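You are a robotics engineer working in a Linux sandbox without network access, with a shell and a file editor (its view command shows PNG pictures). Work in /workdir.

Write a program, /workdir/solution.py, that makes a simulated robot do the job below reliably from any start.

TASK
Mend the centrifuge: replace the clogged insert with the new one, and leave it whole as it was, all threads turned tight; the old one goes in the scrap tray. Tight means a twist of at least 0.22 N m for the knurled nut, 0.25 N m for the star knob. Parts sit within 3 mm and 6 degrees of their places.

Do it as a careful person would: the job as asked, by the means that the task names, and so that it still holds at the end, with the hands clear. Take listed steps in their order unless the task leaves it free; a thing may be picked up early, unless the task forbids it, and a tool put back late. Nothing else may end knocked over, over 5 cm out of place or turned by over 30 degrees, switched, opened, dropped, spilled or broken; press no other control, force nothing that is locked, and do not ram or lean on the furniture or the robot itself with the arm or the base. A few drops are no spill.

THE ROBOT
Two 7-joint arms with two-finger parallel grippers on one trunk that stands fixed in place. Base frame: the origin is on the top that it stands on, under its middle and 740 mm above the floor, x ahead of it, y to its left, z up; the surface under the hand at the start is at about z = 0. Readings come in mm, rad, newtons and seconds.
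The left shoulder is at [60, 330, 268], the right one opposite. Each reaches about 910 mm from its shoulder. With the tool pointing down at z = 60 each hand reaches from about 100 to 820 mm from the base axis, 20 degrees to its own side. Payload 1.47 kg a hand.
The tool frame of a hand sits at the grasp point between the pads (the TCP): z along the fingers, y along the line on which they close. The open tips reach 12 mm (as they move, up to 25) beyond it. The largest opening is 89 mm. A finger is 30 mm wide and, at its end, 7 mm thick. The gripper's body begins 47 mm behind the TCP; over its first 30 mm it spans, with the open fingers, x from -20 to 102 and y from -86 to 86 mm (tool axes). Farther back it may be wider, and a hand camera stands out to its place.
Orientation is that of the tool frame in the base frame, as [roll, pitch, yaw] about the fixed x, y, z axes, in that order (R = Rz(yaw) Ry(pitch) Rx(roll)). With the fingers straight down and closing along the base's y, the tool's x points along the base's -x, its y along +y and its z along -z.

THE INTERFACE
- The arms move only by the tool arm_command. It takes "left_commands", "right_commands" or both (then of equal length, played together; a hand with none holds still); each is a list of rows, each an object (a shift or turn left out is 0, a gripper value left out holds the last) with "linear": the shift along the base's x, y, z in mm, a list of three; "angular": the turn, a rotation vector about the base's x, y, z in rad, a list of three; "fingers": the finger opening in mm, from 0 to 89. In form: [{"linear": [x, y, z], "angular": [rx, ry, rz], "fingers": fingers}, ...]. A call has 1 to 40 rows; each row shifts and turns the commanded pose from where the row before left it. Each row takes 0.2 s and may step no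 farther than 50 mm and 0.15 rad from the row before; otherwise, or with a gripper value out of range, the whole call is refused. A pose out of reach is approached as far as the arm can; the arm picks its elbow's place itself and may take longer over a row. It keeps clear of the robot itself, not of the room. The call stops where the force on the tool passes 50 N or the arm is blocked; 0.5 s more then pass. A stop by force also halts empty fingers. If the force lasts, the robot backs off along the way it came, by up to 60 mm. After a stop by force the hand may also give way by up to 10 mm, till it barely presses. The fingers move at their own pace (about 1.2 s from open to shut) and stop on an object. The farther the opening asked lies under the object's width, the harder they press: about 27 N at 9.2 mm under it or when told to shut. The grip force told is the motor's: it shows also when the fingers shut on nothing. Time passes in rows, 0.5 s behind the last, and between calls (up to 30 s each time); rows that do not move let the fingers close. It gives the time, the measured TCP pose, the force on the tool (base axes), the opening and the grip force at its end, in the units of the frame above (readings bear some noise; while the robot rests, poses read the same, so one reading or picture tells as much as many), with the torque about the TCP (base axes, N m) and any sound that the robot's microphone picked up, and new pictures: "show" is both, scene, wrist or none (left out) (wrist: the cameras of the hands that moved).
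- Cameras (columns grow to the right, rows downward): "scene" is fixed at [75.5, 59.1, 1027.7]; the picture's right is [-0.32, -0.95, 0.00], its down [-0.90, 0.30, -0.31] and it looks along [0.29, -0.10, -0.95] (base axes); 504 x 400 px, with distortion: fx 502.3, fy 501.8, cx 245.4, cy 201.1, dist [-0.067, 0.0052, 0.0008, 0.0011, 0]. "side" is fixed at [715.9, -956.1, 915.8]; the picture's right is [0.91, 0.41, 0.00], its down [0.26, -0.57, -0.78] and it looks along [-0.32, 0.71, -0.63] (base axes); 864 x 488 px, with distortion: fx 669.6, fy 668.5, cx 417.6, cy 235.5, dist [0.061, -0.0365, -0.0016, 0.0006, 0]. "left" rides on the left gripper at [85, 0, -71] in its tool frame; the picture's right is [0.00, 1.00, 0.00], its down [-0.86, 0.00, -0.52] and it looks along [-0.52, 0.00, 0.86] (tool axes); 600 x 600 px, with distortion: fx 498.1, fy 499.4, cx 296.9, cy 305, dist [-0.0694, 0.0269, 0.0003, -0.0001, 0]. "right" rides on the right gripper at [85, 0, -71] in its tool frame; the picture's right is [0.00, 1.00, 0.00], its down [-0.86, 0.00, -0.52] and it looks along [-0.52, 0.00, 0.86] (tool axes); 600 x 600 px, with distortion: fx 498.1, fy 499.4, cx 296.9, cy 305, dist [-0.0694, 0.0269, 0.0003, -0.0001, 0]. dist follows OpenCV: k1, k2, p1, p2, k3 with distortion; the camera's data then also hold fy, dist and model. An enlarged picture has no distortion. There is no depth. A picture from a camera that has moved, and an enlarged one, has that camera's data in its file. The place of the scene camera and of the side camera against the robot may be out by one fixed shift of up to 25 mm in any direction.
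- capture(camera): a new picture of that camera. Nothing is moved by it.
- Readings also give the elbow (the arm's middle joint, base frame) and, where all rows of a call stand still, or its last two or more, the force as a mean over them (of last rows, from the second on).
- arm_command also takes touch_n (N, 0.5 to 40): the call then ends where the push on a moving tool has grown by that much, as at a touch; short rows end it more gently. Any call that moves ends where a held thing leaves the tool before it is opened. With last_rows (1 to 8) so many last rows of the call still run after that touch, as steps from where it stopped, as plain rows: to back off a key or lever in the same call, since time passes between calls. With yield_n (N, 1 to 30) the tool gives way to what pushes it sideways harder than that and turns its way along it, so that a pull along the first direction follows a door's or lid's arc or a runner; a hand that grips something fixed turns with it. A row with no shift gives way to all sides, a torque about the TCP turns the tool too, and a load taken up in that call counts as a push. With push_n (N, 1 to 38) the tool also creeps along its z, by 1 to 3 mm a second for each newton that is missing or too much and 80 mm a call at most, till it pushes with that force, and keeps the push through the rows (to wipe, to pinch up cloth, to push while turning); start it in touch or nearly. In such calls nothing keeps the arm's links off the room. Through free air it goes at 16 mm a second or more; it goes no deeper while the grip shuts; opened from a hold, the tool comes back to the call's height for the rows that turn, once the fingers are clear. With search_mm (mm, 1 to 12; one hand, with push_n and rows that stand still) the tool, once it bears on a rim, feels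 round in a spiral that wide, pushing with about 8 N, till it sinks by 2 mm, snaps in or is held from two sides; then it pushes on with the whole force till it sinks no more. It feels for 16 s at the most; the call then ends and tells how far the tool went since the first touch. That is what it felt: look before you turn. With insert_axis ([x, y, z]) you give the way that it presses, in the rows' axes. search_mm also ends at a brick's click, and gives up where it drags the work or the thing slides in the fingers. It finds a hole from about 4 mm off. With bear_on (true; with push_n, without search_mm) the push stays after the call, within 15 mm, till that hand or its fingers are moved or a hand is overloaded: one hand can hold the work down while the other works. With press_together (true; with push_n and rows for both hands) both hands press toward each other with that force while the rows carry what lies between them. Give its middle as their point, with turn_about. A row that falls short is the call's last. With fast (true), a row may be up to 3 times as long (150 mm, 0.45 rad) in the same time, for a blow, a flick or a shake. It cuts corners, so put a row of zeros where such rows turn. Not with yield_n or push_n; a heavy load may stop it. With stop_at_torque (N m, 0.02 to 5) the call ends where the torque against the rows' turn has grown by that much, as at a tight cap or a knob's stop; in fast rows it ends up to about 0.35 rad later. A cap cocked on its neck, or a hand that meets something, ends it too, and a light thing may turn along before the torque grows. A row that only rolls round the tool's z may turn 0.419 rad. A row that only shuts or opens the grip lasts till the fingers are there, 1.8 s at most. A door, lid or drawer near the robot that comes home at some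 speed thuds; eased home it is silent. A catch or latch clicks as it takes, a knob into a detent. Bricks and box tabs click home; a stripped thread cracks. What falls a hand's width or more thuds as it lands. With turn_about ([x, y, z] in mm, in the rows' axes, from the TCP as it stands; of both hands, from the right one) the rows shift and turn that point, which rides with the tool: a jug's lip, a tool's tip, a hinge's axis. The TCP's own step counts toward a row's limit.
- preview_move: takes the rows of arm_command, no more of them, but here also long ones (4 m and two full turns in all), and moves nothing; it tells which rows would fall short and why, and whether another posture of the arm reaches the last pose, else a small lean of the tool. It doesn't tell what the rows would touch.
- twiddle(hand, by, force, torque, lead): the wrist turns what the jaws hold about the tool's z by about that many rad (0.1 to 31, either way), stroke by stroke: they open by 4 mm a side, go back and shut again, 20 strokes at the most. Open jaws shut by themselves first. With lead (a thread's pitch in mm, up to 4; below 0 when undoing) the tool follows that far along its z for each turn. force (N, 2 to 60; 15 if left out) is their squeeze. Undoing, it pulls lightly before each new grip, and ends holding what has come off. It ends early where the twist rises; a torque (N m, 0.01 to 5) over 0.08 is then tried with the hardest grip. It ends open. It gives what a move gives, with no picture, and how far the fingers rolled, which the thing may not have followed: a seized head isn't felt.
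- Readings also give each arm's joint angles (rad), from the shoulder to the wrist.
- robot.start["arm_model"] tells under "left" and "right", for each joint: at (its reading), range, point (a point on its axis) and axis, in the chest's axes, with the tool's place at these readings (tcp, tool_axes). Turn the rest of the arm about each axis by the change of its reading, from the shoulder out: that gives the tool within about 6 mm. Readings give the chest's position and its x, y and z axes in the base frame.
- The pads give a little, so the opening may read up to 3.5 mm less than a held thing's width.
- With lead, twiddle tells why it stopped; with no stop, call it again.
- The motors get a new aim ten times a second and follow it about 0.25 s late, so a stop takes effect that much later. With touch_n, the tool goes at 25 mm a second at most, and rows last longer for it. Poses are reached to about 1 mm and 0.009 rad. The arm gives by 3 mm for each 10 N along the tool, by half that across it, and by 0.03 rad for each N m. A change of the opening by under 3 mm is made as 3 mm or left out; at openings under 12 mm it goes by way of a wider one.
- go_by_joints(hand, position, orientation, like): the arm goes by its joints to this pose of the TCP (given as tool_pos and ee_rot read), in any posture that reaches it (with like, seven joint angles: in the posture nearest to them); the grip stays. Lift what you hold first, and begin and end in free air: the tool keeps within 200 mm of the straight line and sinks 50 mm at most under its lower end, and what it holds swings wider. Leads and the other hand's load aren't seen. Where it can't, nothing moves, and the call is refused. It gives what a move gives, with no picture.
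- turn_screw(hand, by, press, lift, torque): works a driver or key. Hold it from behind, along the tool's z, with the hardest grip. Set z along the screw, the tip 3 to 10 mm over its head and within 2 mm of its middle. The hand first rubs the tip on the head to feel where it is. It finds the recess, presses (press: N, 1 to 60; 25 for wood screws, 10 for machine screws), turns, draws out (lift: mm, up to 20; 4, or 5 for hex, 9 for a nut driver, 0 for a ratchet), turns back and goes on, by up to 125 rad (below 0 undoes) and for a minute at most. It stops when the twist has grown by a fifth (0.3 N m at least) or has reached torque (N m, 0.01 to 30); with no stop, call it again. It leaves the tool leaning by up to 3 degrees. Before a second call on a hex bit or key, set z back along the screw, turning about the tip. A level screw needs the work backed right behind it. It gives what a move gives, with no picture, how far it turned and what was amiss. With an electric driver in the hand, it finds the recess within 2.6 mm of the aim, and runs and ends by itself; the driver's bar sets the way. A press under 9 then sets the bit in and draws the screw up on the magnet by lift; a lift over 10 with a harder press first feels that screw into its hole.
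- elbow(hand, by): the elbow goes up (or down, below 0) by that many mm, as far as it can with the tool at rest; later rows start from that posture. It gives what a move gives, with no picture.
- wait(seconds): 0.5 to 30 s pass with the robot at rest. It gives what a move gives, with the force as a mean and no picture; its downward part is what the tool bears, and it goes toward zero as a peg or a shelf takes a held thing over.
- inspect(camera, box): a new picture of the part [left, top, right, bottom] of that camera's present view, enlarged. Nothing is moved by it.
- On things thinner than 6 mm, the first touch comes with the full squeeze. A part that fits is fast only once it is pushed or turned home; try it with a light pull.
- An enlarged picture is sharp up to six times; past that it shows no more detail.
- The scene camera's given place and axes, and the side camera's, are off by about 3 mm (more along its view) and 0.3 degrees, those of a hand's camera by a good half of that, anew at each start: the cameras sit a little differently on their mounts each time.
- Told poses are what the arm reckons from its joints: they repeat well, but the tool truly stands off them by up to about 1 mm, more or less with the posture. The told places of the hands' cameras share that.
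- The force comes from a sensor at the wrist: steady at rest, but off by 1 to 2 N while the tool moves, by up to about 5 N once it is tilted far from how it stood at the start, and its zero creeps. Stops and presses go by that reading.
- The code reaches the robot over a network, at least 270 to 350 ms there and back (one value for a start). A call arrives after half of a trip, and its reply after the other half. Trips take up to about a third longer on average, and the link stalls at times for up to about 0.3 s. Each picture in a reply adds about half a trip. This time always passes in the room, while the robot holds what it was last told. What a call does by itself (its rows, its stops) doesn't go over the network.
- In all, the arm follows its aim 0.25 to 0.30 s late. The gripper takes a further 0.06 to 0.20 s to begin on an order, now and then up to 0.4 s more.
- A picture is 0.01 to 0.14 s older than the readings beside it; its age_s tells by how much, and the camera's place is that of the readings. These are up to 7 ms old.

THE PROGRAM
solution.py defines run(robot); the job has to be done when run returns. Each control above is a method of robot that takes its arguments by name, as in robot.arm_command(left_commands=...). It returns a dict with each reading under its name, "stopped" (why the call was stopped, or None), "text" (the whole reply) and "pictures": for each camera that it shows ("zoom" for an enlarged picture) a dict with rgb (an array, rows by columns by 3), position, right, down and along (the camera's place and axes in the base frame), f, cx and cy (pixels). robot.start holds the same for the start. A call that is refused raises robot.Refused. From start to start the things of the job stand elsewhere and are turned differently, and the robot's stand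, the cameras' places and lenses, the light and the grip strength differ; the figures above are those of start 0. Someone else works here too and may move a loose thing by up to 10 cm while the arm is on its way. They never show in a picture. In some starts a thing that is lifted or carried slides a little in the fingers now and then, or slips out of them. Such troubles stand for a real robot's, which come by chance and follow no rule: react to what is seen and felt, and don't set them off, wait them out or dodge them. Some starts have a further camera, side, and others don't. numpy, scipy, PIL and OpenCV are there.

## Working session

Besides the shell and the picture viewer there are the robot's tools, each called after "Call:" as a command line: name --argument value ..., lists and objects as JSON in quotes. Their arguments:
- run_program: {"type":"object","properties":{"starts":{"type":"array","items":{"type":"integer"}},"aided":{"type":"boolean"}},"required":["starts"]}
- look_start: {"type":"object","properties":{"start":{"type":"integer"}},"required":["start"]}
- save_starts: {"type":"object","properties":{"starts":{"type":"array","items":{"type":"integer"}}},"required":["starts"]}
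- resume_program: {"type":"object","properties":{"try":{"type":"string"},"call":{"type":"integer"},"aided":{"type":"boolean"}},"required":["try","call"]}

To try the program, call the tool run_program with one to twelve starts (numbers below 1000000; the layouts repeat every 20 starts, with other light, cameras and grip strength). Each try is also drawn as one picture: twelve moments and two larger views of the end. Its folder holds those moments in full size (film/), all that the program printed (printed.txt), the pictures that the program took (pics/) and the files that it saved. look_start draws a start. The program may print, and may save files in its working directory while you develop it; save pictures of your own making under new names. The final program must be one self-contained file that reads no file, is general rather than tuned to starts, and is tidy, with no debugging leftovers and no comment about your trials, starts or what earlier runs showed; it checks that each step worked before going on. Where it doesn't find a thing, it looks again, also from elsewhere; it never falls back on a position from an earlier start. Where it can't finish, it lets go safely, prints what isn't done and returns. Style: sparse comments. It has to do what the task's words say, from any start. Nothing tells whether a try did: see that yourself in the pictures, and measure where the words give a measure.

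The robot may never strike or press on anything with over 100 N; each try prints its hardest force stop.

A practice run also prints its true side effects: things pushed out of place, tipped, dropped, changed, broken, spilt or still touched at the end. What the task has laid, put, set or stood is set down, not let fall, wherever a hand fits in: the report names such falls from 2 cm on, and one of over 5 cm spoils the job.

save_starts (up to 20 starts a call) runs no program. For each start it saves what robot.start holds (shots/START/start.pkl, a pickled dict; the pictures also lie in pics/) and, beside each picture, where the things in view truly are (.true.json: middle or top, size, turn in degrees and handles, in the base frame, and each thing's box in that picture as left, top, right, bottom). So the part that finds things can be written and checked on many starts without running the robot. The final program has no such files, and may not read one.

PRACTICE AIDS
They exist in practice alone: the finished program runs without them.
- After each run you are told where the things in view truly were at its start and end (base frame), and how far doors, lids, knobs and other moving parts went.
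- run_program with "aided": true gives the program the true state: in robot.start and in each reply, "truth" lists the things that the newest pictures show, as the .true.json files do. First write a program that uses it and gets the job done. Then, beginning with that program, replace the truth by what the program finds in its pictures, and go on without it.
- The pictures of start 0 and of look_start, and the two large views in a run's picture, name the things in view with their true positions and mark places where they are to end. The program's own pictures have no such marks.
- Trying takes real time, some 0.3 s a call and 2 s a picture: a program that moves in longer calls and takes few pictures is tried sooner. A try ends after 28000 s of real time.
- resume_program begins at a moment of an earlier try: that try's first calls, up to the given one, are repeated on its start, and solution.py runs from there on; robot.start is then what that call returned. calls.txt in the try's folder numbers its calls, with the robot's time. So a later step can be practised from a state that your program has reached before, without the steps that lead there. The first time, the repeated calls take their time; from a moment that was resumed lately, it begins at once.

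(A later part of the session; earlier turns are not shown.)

```bash
cd /workdir; sed -n 1,290p src/d_job.py
```

```text
# ---------------------------------------------------------------- the job

class Job:
    SURE, FOUND = 0.4, 0.55
    SURVEY = ((330, 230), (380, 0), (430, -250), (400, -480))
    ELSEWHERE = ((230, 80), (520, 120), (260, -180), (580, -380), (250, 330), (280, -620))

    def __init__(self, robot):
        self.hand, self.helper = Hand(robot, "right"), Hand(robot, "left")
        self.parts = make_parts()
        *self.stack, self.old, self.new = self.parts
        self.cone = self.stack[-1]
        self.table = Table(self.parts)
        self.rooms, self.seats, self.azimuths, self.earlier = {}, {}, {}, {}
        self.stance, self.failed = (np.zeros(3), 0.0), []
        self.steps = ([("take off", self.park, part) for part in self.stack] + [("scrap", self.scrap, self.old)]
                      + [("fit", self.install, part) for part in [self.new] + self.stack[::-1]])

    def run(self):
        self.stow(self.helper)
        self.persist(self.survey)
        self.plan()
        while self.steps:
            self.persist(*self.steps[0][1:])
            self.steps.pop(0)
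        self.stow(self.hand)

    def persist(self, step, *part):
        self.failed = []
        for attempt in range(10):
            try:
                if attempt and part:
                    self.recover(*part)
                return step(*part)
            except Mishap as mishap:
                trouble = mishap
                self.failed.append(self.stance)
                print(f"{trouble}; looking again")
        raise Failure(trouble)

    def give_up(self):
        """Puts down whatever is held and takes the hands away."""
        for hand in (self.hand, self.helper):
            with suppress(Mishap, Failure):
                self.back_off(hand)
                if hand.load:
                    self.stand(hand, hand.load.grasp)
            with suppress(Mishap, Failure):
                if hand.load:
                    hand.feel(0, 5)
                    hand.release(hand.grasp.opening)
                self.stow(hand)

    # ---- getting about

    def travel(self, hand, stances, tilt, hover=0.0, opening=None):
        """Goes to above the first (tcp, azimuth) that the arm can get to; tells whether there was one."""
        def failures(stance):
            return sum(gap(tcp, stance[0]) < 40 and abs(azimuth - stance[1]) < 40 for tcp, azimuth in self.failed) // 2

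        def attempt():
            for tcp, azimuth in sorted(stances, key=failures)[:12]:
                poses = (self.table.routes(hand, tcp + hover * UP, azimuth, tilt, opening) + [None])[0]
                if poses and hand.can_follow(poses + [(tcp, azimuth, tilt)]):
                    self.stance = tcp, azimuth
                    hand.follow(poses, opening)
                    if -35 < tilt <= 0:
                        hand.raise_elbow()
                    return True
            return False

        return attempt() or bool(stances) and hand.unwind() and attempt()

    def stow(self, hand):
        bearing = 70.0 if hand is self.helper else -25.0
        goal = at(hand.shoulder + 430 * heading(bearing), 420)
        roll = np.clip(hand.azimuth - hand.neutral(hand.position), -140, 140)
        stances = [(goal, hand.neutral(goal) + r) for r in (roll, roll / 2, 0)]
        if gap(hand.position, goal) > 20 and not self.travel(hand, stances, 0.0):
            raise Failure(f"the {hand.side} arm cannot be put aside")

    def overlook(self, xy, height=420):
        """A picture straight down on a place."""
        hand, point = self.hand, at(xy, 0)
        far = np.clip(gap(point, hand.shoulder) - 36, 250, 590)
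        goals = [at(hand.shoulder + r * heading(hand.bearing(point) - aside), height)
                 for aside in (0, 12, 24) for r in (far, (far + 420) / 2, 420)]
        opening = None if hand.load else 89
        if not self.travel(hand, [(goal, hand.neutral(goal)) for goal in goals], -31.0, opening=opening):
            raise Mishap("no view of the table can be reached")
        hand.rest()
        view = hand.look()
        return view.without(hand.load.shape, hand.carried) if hand.load else view

    def over_spindle(self, part, foot, hover):
        hand, grasp = self.hand, part.grasp
        relief = self.table.relief([part], spindle=False)
        azimuths = self.table.azimuths(hand, at(foot, part.seat), grasp, relief) if grasp.tilt else [hand.neutral(foot)]
        azimuths.sort(key=lambda azimuth: abs(azimuth - self.azimuths.get(grasp.tilt, azimuth)))
        stances = [(grasp.tcp(at(foot, part.seat), a), a) for a in azimuths]
        if not self.travel(hand, stances, grasp.tilt, hover, None if hand.load else grasp.opening):
            raise Mishap(f"there is no way to the spindle for the {part.name}")
        self.azimuths.setdefault(grasp.tilt, hand.azimuth)

    def back_off(self, hand):
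        """Lifts the hand out of whatever it was at; lets go of a part that is stuck."""
        if hand.grasp and not hand.load:
            hand.fingers(hand.grasp.opening)
        if hand.position[2] < 380 and not hand.feel(hand.position[2] + 25, 15) and hand.load:
            hand.load.pose = hand.carried
            hand.release(hand.grasp.opening)

    # ---- finding things

    def survey(self):
        hand, table = self.hand, self.table
        views, knobs = [], []
        for spots in (self.SURVEY, self.ELSEWHERE):
            for spot in spots:
                views.append(self.overlook(spot))
                knobs.append(self.find_knob(views[-1]))
            knob = max(knobs, key=lambda pose: pose.support)
            self.set_axis(knob)
            table.tray, self.new.pose = self.find_tray(views), self.find_upright(views, self.new, 0.72)
            if knob.support > 0.5 and table.tray and self.new.pose:
                break
        else:
            raise Mishap("the centrifuge, the new insert and the scrap tray were not all found")
        self.earlier = {spot: table.blanked(view, []) for spot, view in zip(self.SURVEY + self.ELSEWHERE, views)}
        above = min(views, key=lambda view: gap(view.eye, table.axis))
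        table.chart(views, match([table.blanked(above, [])], PLATE, upright(table.axis), 5))
        self.over_spindle(self.stack[0], table.axis, 55)
        middle, round_about = hand.azimuth - hand.wrist, []
        hand.go(at(table.axis, 250))
        for turn in (-120, 0, 120):
            hand.roll(middle + turn - hand.azimuth)
            hand.rest()
            round_about.append(hand.look())
        knob = calibrate(round_about, knob)
        if knob.support < self.SURE:
            hand.mount[:] = 0
            raise Mishap("the star knob does not show on the centrifuge")
        self.set_axis(knob)

    def set_axis(self, knob):
        self.table.axis = at(knob.foot, 0)
        for part in self.stack + [self.old]:
            part.pose = upright(at(knob.foot, part.seat), knob.yaw)

    @staticmethod
    def find_knob(view):
        """The knob, where it sits on the outer cover."""
        fits = []
        for cover in sweep(view, COVER, upright(at(view.eye, COVER_SEAT)), 300, 3):
            knob = match([view], KNOB, upright(at(cover.foot, KNOB_SEAT)), 8, count=1)
            cover = refine([view.without(KNOB, knob)], COVER, cover)
            fits.append(replace(knob, support=min(knob.support, cover.support) * (gap(knob.foot, cover.foot) < 5)))
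        return max(fits, key=lambda pose: pose.support)

    def find_tray(self, views):
        fits = []
        for view in views:
            yellow = (view.green - np.median(view.green) > 0.22) & (view.warmth > np.median(view.warmth)) & ~view.covered
            count, _, stats, middles = cv2.connectedComponentsWithStats(np.uint8(yellow))
            if count > 1 and stats[1:, 4].max() > 4000:
                middle = view.on_level(middles[1 + stats[1:, 4].argmax()], 15)[0]
                fit = match([view], TRAY, upright(at(middle, 0)), 45)
                fits.append(replace(fit, support=fit.support * min(1, 0.3 + support(view, TRAY, fit)[1])))
        return max([fit for fit in fits if fit.support > self.FOUND], key=lambda pose: pose.support, default=None)

    def find_upright(self, views, part, least):
        fits = [match([self.table.blanked(view, [part, self.hand.load])], part.shape, upright(at(view.eye, 0)), 320, count=4)
                for view in views]
        return max([fit for fit in fits if fit.support > least], key=lambda pose: pose.support, default=None)

    def find_on_spindle(self, part):
        axis, half = self.table.axis, (SPINDLE_TIP - part.seat) / 2
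        self.over_spindle(part, axis, SPINDLE_TIP + 60 - part.seat - part.grasp.height)
        pose = match([self.hand.look()], part.shape, upright(at(axis, part.seat + half)), half + 2, "xyz",
                     np.array([UP, 0.03 * self.hand.axes[:, 1]]))
        if pose.support > self.FOUND and gap(pose.foot, axis) < 6 and pose.foot[2] > part.seat - 3:
            return pose
        return None

    def leads(self, part, spot):
        """Where a lost part may be, by a look from above: standing somewhere, or where the table has changed."""
        view, shape = self.table.blanked(self.overlook(spot), [part, self.hand.load]), part.shape
        fits = [match([view], shape, upright(at(view.eye, 0)), 320, count=4)]
        if spot in self.earlier:
            places = view.blobs(view.change_since(self.earlier[spot]), shape)
            fits += [match_fallen([view], shape, at(place, 0), 10 + 0.6 * shape.radius) for place in places[:4]]
        fits = sorted([fit for fit in fits if fit.support > 0.5], key=lambda fit: -fit.support)
        return [fit.place(shape.height / 2 * UP) for fit in fits]

    def examine(self, part, place):
        """How a part lies at a place, by two close looks; None if it is not there."""
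        hand, table = self.hand, self.table
        aside = (30 + part.shape.radius / 2) * heading(hand.bearing(place) + 90)
        views = [table.blanked(self.overlook(place + side, 220 + part.shape.height), [part, hand.load])
                 for side in (aside, -aside)]
        floor = TRAY_FLOOR * table.in_tray(upright(at(place, 0)))
        pose = match_fallen(views, part.shape, at(place, floor), 15)
        if pose.support < self.FOUND:
            return None
        return upright(at(pose.foot, floor), pose.yaw) if pose.lean < 6 and pose.foot[2] < floor + 4 else pose

    def search(self, part):
        table, last = self.table, part.pose
        try:
            if gap(last.foot, table.axis) < 60 and not self.hand.load:
                part.pose = upright(at(table.axis, min(last.foot[2], SPINDLE_TIP)), last.yaw)
                part.pose = self.find_on_spindle(part)
                if part.pose:
                    return
            part.pose = None
            for spot in (tuple(last.foot[:2]), *self.SURVEY, *self.ELSEWHERE):
                for place in self.leads(part, spot):
                    part.pose = self.examine(part, place)
                    if part.pose:
                        return
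            raise Failure(f"the {part.name} is lost")
        finally:
            part.pose = part.pose or last

    def sight(self, hand, part, reach, free="xy"):
        """Looks for a part close to where it should be."""
        pose = match([hand.look()], part.shape, part.pose, reach, "xyz" if free == "xy" and hand.tilt > 10 else free)
        if pose.support < self.SURE or np.linalg.norm(pose.foot - part.pose.foot) > reach + 4:
            raise Mishap(f"the {part.name} is not where it was")
        if free == "xy":
            pose.foot[2] = part.pose.foot[2]
        part.pose = pose
        return pose

    def sight_load(self, hand):
        """Measures how the part sits in the fingers."""
        part, expected = hand.load, hand.carried
        pads = expected.own(hand.position + (finger_reach(hand.opening) - 6) * hand.axes[:, 2])[2]
        pose = match_held(hand.look(), part.shape, expected, np.clip(pads, 2, part.shape.height - 5))
        if pose.support > self.SURE:
            hand.carry(part, pose)
            if pose.axes[:, 2] @ expected.axes[:, 2] < np.cos(np.radians(8)):
                hand.level_load()
                raise Mishap(f"the {part.name} has swung in the fingers")

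    def recover(self, part):
        """Gets the hands clear and brings the places of the things round about up to date."""
        hand, table = self.hand, self.table
        for arm in (hand, self.helper):
            self.back_off(arm)
        if self.helper.load:
            self.stand(self.helper, part.grasp)
        self.stow(self.helper)
        if not hand.load:
            self.search(part)
        view = self.overlook(hand.position if hand.load else part.pose.foot)
        table.tray = self.find_tray([view]) or table.tray
        for other in self.parts:
            if other is not part and not table.on_spindle(other.pose) and gap(other.pose.foot, view.eye) < 170:
                shown = table.blanked(view, [other, hand.load])
                if (support(shown, other.shape, other.pose)[1] > 0.7
                        and match([shown], other.shape, other.pose, 5).support < self.SURE):
                    self.search(other)

    # ---- planning

    def plan(self):
        """Keeps room free for the slanted grasps, before anything is put down."""
        hand, table, slant = self.hand, self.table, self.new.grasp
        stripped = table.relief(self.stack + [self.old])
        for key, foot, relief in ((None, self.old.pose.foot, table.relief(spindle=False)),
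                                  (self.old, at(table.tray.foot, TRAY_FLOOR), stripped),
                                  (self.new, self.new.pose.foot, table.relief(self.parts))):
            self.rooms[key] = [slant.room(foot, a) for a in table.azimuths(hand, foot, slant, relief)[:2]]
        for part in [self.new] * (len(self.rooms[self.new]) < 2) + [self.cone]:
            for spot in self.spots(part, [(hand, part.grasp)], stripped)[:1]:
                room = part.grasp.room(spot, table.azimuths(hand, spot, part.grasp, stripped)[0])
                self.rooms[part] = [np.vstack([room, spot + part.shape.radius * heading(np.arange(0, 360, 30))])]

    def spots(self, part, uses, relief):
        """Free places for a part that spare as much of the planned room as can be."""
        for count, space in ((2, 35), (1, 35), (1, 15), (0, 35), (0, 15)):
            needed = [room for key, rooms in self.rooms.items() if key is not part for room in rooms[:count]]
            spots = self.table.free_spots(part, uses, needed, relief, space)
            if spots:
                return spots
        return []
```

```bash
cd /workdir; sed -n 291,600p src/d_job.py; cat src/z_debug.py
```

```text
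    # ---- taking and putting

    def pick_up(self, hand, part, grasp, margin=8):
        """Takes a loose part; tells whether there was a way to it."""
        free = "xy" if self.table.stands_free(part) else "xyzabc"
        level = part.shape.extent(part.pose)[1] + (45 if grasp.tilt else 55)
        hover = level - part.foot(grasp)[2] - grasp.height
        if not self.travel(hand, self.table.approaches(hand, part, grasp, margin), grasp.tilt, hover, grasp.opening):
            self.table.shunned.append(part.pose.foot)
            return False
        hand.grasp = grasp
        if not hand.feel(level, 6):
            raise Mishap(f"something stands in the way to the {part.name}")
        self.sight(hand, part, 15, free)
        if part.shape is KNOB and not part.tumbled:
            hand.roll(nearest(part.pose.yaw, hand.azimuth, 60) - hand.azimuth)
        tcp = grasp.tcp(part.foot(grasp), hand.azimuth)
        hand.settle(at(tcp, hand.position[2]))
        if not hand.feel(tcp[2], 5):
            raise Mishap(f"the fingers met something at the {part.name}")
        if not part.tumbled:
            self.sight(hand, part, 5, free)
            hand.settle(grasp.tcp(part.foot(grasp), hand.azimuth))
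        hand.close_on(part, part.pose)
        hand.go(hand.position + (20 + part.shape.height * part.tumbled) * UP, 10)
        if part.pose.lean > 8:
            hand.level_load()
            self.sight_load(hand)
        return True

    def set_down(self, hand, spots, relief):
        """Puts the held part down on the first spot that can be reached."""
        part, grasp = hand.load, hand.grasp
        for spot in spots:
            if self.travel(hand, self.table.landings(hand, spot, relief)[:12 // len(spots) + 2], grasp.tilt, 45):
                break
        else:
            raise Mishap(f"there is no way to put the {part.name} down")

        def height():
            return min(part.shape.extent(hand.carried)[0], hand.position[2] - grasp.height + grasp.low) - spot[2]

        self.sight_load(hand)
        touch = hand.position[2] - height()
        hand.feel(touch - 6, 4, [(touch - 7, touch + 8)])
        if height() > 4:
            self.sight_load(hand)
            if height() > 4:
                raise Mishap(f"something is under the {part.name}")
        pose = hand.carried
        part.pose = upright(at(pose.foot, spot[2]), pose.yaw) if pose.lean < 60 else pose
        hand.release(grasp.opening)
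        self.sight(hand, part, 6 + pose.lean / 5, "xyzabc" if part.tumbled else "xy")
        hand.go(at(hand.position, max(part.shape.extent(part.pose)[1] + 40, hand.position[2] + 20)), 20)

    def stand(self, hand, wanted):
        """Stands the held part where the working hand can take it again with the wanted grasp."""
        relief = self.table.relief([hand.load])
        spots = self.spots(hand.load, {(hand, hand.grasp), (self.hand, wanted)}, relief)
        if not spots:
            raise Failure(f"there is no room for the {hand.load.name}")
        self.set_down(hand, spots[:4], relief)

    def take_off(self, part):
        """Lifts the topmost part off the spindle."""
        hand, grasp, foot = self.hand, part.grasp, part.pose.foot
        self.over_spindle(part, foot, SPINDLE_TIP + 35 - part.seat - grasp.height + 25 * bool(grasp.tilt))
        hand.grasp = grasp
        tcp = grasp.tcp(foot, hand.azimuth)
        hand.settle(at(tcp, hand.position[2]))
        if not hand.feel(tcp[2], 6):
            raise Mishap(f"the fingers met something at the {part.name}")
        seen = self.sight(hand, part, 4, "xyz")
        self.seats.setdefault(part.shape, seen.foot)
        part.pose = replace(seen, foot=at(seen.foot if grasp.tilt else self.table.axis, foot[2]))
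        hand.settle(grasp.tcp(part.pose.foot, hand.azimuth))
        if part.torque:
            self.unscrew(part)
        else:
            hand.close_on(part, part.pose)
        self.lift_off(part)

    def lift_off(self, part):
        hand = self.hand
        if not hand.feel(hand.position[2] + 10, 14):
            raise Mishap(f"the {part.name} does not come off")
        hand.go(hand.position + max(SPINDLE_TIP + 20 - hand.carried.foot[2], 0) * UP, 20)

    def put_on(self, part):
        """Lowers the held part over the spindle, feeling round where it catches; tells whether it came to rest."""
        hand, seat = self.hand, self.seats[part.shape]
        self.over_spindle(part, seat, SPINDLE_TIP + 20 - part.seat)
        self.sight_load(hand)
        hand.settle(hand.position + at(seat, SPINDLE_TIP + 15) - hand.carried.foot)
        rest = part.seat + 10 * bool(part.torque)
        bore = {COVER: 120, BOWL: 70, CONE: 11}.get(part.shape, 0)
        deepest, offsets = hand.position + 10 * UP, []
        while True:
            above = hand.position[2] - hand.carried.foot[2]
            hand.feel(rest + above - 5, 5, [(above + NUT_SEAT - bore - 5, above + SPINDLE_TIP - bore + 6),
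                                            (above + rest - 5, above + rest + 6)])
            deeper = hand.position[2] < deepest[2] - 1
            if deeper and rest + 2.2 < hand.carried.foot[2] < rest + 12:
                self.sight_load(hand)
            if hand.carried.foot[2] < rest + (2.2 if deeper or offsets else 5):
                part.pose = replace(hand.carried, foot=at(self.table.axis, hand.carried.foot[2]))
                return True
            if deeper:
                deepest = hand.position
                offsets = [r * heading(720 * k / n) for r, n in ((1.3, 5), (2.8, 9)) for k in range(n)]
            elif offsets:
                hand.go(hand.position + 3 * UP)
                hand.settle(at(deepest + offsets.pop(0), hand.position[2]))
            else:
                return False

    # ---- threads

    def stroke_ends(self, part):
        """The lowest and highest azimuth for a grip that the wrist allows."""
        middle = self.hand.azimuth - self.hand.wrist
        if part.shape is not KNOB:
            return middle - 150, middle + 150
        return nearest(part.pose.yaw, middle - 128, 60), nearest(part.pose.yaw, middle + 128, 60)

    def is_threaded(self):
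        """Tries the held part with a light pull."""
        hand, z = self.hand, self.hand.position[2]
        hand.send([{"linear": [0, 0, 3.5]}, {}])
        caught = hand.position[2] < z + 1.4
        if caught:
            hand.send([{"linear": [0, 0, -3.5]}])
        return caught

    def unscrew(self, part):
        hand = self.hand
        for _ in range(16):
            low, high = self.stroke_ends(part)
            hand.roll(low - hand.azimuth)
            hand.close_on(part, part.pose)
            if not hand.roll(high - low, PITCH * (high - low) / 360):
                raise Mishap(f"the {part.name} does not turn")
            part.pose = hand.carried
            if part.pose.foot[2] > part.seat + 6.5 and not self.is_threaded():
                return
            hand.release(part.grasp.opening)
        raise Mishap(f"the {part.name} does not come off its thread")

    def turn_over(self, part):
        """The nut looks the same from both sides, but has only one that takes the thread."""
        self.lift_off(part)
        self.stand(self.hand, part.grasp)
        part.pose = Pose(part.pose.place(part.shape.height * UP), part.pose.axes * [1, -1, -1])
        self.set_free(part, part.grasp)

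    def start_thread(self, part):
        """Turns the held part onto its thread; tells whether it took."""
        hand = self.hand
        for attempt in range(4):
            hand.go(hand.position + 2 * UP)
            low, high = self.stroke_ends(part)
            hand.roll(high - hand.azimuth)
            hand.feel(hand.position[2] - 12, 3, [(0, 400)])
            if not attempt and hand.carried.foot[2] < part.seat + 4:
                self.turn_over(part)
                raise Mishap(f"the {part.name} slid over its thread")
            hand.roll(low - high, pace=12, push_n=4, stop_at_torque=0.15)
            hand.send([{"linear": [0, 0, 1.2]}])
            part.pose = hand.carried
            if self.is_threaded():
                return True
        return False

    def screw_down(self, part):
        """Tight is where a fresh grip meets the full twist at once again. The last nip makes up for the spring-back."""
        hand, stops = self.hand, 0
        for _ in range(20):
            hand.release(part.grasp.opening)
            low, high = self.stroke_ends(part)
            hand.roll(high - hand.azimuth)
            hand.settle(part.grasp.tcp(at(self.table.axis, part.pose.foot[2]), 0))
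            hand.close_on(part, part.pose)
            if stops == 2:
                hand.roll(-part.nip, pace=part.nip / 3.5)
                part.pose = hand.carried
                return
            pace = 4 if stops else 8 if part.pose.foot[2] < part.seat + 3.5 else 23
            if hand.roll(low - high, PITCH * (low - high) / 360, pace, stop_at_torque=part.torque):
                stops = 0
            else:
                stops = stops + 1 if high - hand.azimuth < 30 else 1
            part.pose = hand.carried
        raise Mishap(f"the {part.name} does not get tight")

    # ---- the steps

    def park(self, part):
        hand = self.hand
        if not hand.load and self.table.on_spindle(part.pose):
            self.take_off(part)
        if hand.load:
            self.stand(hand, part.grasp)
        self.set_free(part, part.grasp)

    def scrap(self, part):
        hand, table = self.hand, self.table
        if not hand.load and table.in_tray(part.pose):
            return
        spot, relief = at(table.tray.foot, TRAY_FLOOR), table.relief([part])
        if not hand.load and table.on_spindle(part.pose):
            self.take_off(part)
        if not hand.load or not table.azimuths(hand, spot, hand.grasp, relief):
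            self.fetch(part, replace(part.grasp, opening=82, tilt=0))
        self.set_down(hand, [spot], relief)
        table.tray = self.find_tray([self.overlook(spot)]) or table.tray
        if not table.in_tray(part.pose):
            raise Mishap(f"the {part.name} is not in the tray")

    def shift(self, part, wanted):
        """Puts a part somewhere that leaves room for the wanted grasp."""
        relief = self.table.relief([part])
        for margin, hand, grasp in product((8, 4), (self.hand, self.helper), part.grasps()):
            uses = [(hand, grasp), (self.hand, wanted)]
            if self.table.approaches(hand, part, grasp, margin) and self.spots(part, uses, relief):
                self.stow(self.hand if hand is self.helper else self.helper)
                if self.pick_up(hand, part, grasp, margin):
                    self.stand(hand, wanted)
                    self.stow(self.helper)
                    return
        raise Mishap(f"there is no way to the {part.name}")

    def set_free(self, part, wanted):
        """Gets a loose part onto its foot, a quarter turn at a time, and onto the open table."""
        for _ in range(4):
            if self.table.stands_free(part):
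                return
            self.shift(part, wanted)
        raise Mishap(f"the {part.name} does not stand")

    def fetch(self, part, grasp):
        """Gets a part into the hand, square and with the given grasp."""
        hand = self.hand
        if hand.load and hand.grasp != grasp:
            self.stand(hand, grasp)
        if hand.load:
            return
        if self.table.on_spindle(part.pose):
            self.take_off(part)
            return
        for _ in range(3):
            self.set_free(part, grasp)
            if self.pick_up(hand, part, grasp):
                return
            self.shift(part, grasp)
        raise Mishap(f"there is no way to the {part.name}")

    def install(self, part):
        hand, axis = self.hand, self.table.axis
        if not hand.load and not part.torque and self.table.on_spindle(part.pose) and part.pose.foot[2] < part.seat + 2:
            return
        self.fetch(part, part.grasp)
        if not self.put_on(part) or part.torque and not self.start_thread(part):
            self.lift_off(part)
            self.stand(hand, part.grasp)
            raise Mishap(f"the {part.name} does not go on")
        if part.torque:
            self.screw_down(part)
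        hand.release(part.grasp.opening)
        part.pose = seated = upright(at(axis, part.seat), part.pose.yaw)
        if abs(self.sight(hand, part, 4, "xyz").foot[2] - self.seats[part.shape][2]) > 2.5:
            raise Mishap(f"the {part.name} is not home")
        part.pose = seated
        hand.go(at(hand.position, max(SPINDLE_TIP + 45, hand.position[2] + 25)), 30)


def run(robot):
    job = Job(robot)
    try:
        job.run()
        print("The centrifuge is mended.")
    except (Failure, Mishap, robot.Refused) as trouble:
        print(f"Stopped: {trouble}. Not done:", ", ".join(f"{verb} the {part.name}" for verb, _, part in job.steps))
        job.give_up()


# ================= DEBUG
import traceback, time as _time, pickle as _pickle, sys as _sys
_LOG = open("log.txt", "w")
_S = {"t": 0, "n": 0, "truth": {}, "views": []}
def _r(a, k=1): return np.round(np.array(a, float), k).tolist()
def log(*a):
    _LOG.write("%.0f #%d " % (_S["t"], _S["n"]) + " ".join(str(x) for x in a) + "\n"); _LOG.flush()
class _Robot:
    def __init__(s, r): s.r = r; s.start = r.start; s.Refused = r.Refused
    def __getattr__(s, k):
        f = getattr(s.r, k)
        def call(**kw):
            try: out = f(**kw)
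            except s.r.Refused as e:
                log("REFUSED", k, str(e)[:200]); raise
            if _S["t"] > _S.get("cap_t", 1800): raise TimeoutError("debug cap")
            _S["n"] += 1; _S["t"] = out.get("t", _S["t"]); who = "<".join(_sys._getframe(i).f_code.co_name for i in (2, 3, 4))
            if k == "arm_command":
                side = "left" if "left_commands" in kw else "right"
                extra = [l for l in out["text"].split("\n") if not l.startswith(("left", "right", "chest", "t:", "stopped"))]
                log(" ", side[0], who, len(kw[side + "_commands"]), out[side + "_tool_pos"], "q7 %.0f" % np.degrees(out[side + "_joint angles"][6]), *(["q", np.degrees(out[side + "_joint angles"][:5]).round().astype(int).tolist()] if "attempt" in who else []), "F", out[side + "_contact_force"], "Tz", out[side + "_ft_torque"][2],
                    "w", out[side + "_opening"], out[side + "_gripper_force"], (out["stopped"] or "")[:90], extra or "")
            elif k == "go_by_joints": log("  JOINTS", out["stopped"], np.degrees(out[kw["hand"] + "_joint angles"]).round())
            elif k == "elbow": log("  elbow", out[kw["hand"] + "_elbow"], out[kw["hand"] + "_tool_pos"])
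            elif k == "preview_move" and "every row is in reach" not in out["text"]: log("  preview", out["text"][:260].replace("\n", " "))
            elif k == "capture":
                _S["cap"] = _S["n"]
                _S["truth"] = {t["name"]: t for t in out.get("truth", []) if "centre" in t}
            return out
        return call
def _fmt(x):
    if isinstance(x, Part): return x.name
    if isinstance(x, Pose): return "P(%s y%.0f l%.0f s%.2f)" % (_r(x.foot, 2), x.yaw, x.lean, x.support)
    if isinstance(x, Hand): return x.side
    if isinstance(x, Grasp): return "G(%.0f %.1f t%.0f)" % (x.width, x.low, x.tilt)
    if isinstance(x, (float, np.floating)): return "%.1f" % x
    if isinstance(x, np.ndarray) and x.size < 5: return str(_r(x))
    if isinstance(x, (bool, int, str, type(None), np.bool_)): return str(x)
    if isinstance(x, Lathe) or x is TRAY: return next(k for k, v in globals().items() if v is x)
    return "."
def _wrap(owner, name, enter=True):
    f = getattr(owner, name) if owner else globals()[name]
    static = owner and isinstance(owner.__dict__[name], staticmethod)
    def g(*a, **k):
        args = [_fmt(x) for x in a]
        if enter: log(">", name, *[x for x in args if x != "."])
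        try: out = f(*a, **k)
        except (Mishap, Failure) as e:
            log("!", name, e); raise
        if out is not None or not enter: log("<", name, *([] if enter else [x for x in args if x != "."]), "=", _fmt(out))
        return out
    if owner: setattr(owner, name, staticmethod(g) if static else g)
    else: globals()[name] = g
for _n in "survey plan pick_up set_down take_off put_on unscrew start_thread screw_down park scrap shift install recover search stand fetch give_up set_free turn_over".split():
    if hasattr(Job, _n): _wrap(Job, _n)
for _n in "travel find_knob find_tray find_upright find_on_spindle is_threaded examine".split():
    if hasattr(Job, _n): _wrap(Job, _n, False)
_wrap(None, "calibrate", False)
_look = Hand.look
def _look2(self):
    v = _look(self); v.number = _S["cap"]
    _S["views"].append(dict(n=v.number, side=self.side, tcp=v.tcp, tool=v.tool, opening=v.opening, told=v.told, mount=self.mount.copy(), truth=_S["truth"], fits=[]))
    return v
Hand.look = _look2
def _fit_logger(f, held):
    def g(views, shape, pose, *a, **k):
        out = f(views, shape, pose, *a, **k)
        who = _sys._getframe(1).f_code.co_name
        if who.startswith("sight"):
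            log("  ", who, _fmt(shape), _fmt(out), "d", _r(out.foot - pose.foot, 2))
            names = {KNOB: "knob", COVER: "outer", COLLAR: "collar", NUT: "nut", BOWL: "rotor", CONE: "cone", INSERT: "insert"}
            mid = out.place(shape.height / 2 * UP)
            ts = [(np.linalg.norm(np.array(t["centre"]) - mid), n, t) for n, t in _S["truth"].items() if names.get(shape, "?") in n]
            if ts:
                _, n, t = min(ts, key=lambda x: x[0]); log("      truth", n, "err", _r(mid - np.array(t["centre"])))
            _S["views"][-1]["fits"].append((_sys._getframe(2).f_code.co_name, who, _fmt(shape), pose.foot, pose.axes, out.foot, out.axes, out.support))
        return out
    return g
_fallen = match_fallen
def match_fallen(views, shape, spot, reach):
    out = _fallen(views, shape, spot, reach)
    log("   fallen", len(views), _r(spot, 0), _fmt(out), "truth", [(t["centre"], t["tilt"]) for t in _S["truth"].values() if gap(t["centre"], spot) < 40 and "tray" not in t["name"]])
    return out
match, match_held = _fit_logger(match, False), _fit_logger(match_held, True)
_run = run
def run(robot):
    _init = Job.__init__
    def init(self, r): _init(self, r); _S["job"] = self
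    Job.__init__ = init
    try: _run(_Robot(robot))
    except Exception:
        log(traceback.format_exc()); print(traceback.format_exc()[-700:])
    j = _S["job"]
    log("mount", _r(j.hand.mount, 2), "axis", j.table.axis)
    _pickle.dump(dict(views=_S["views"], fixed=j.table.fixed.astype(np.int16), mount=j.hand.mount, axis=j.table.axis), open("dump.pkl", "wb"))
    print("t", _S["t"])
```

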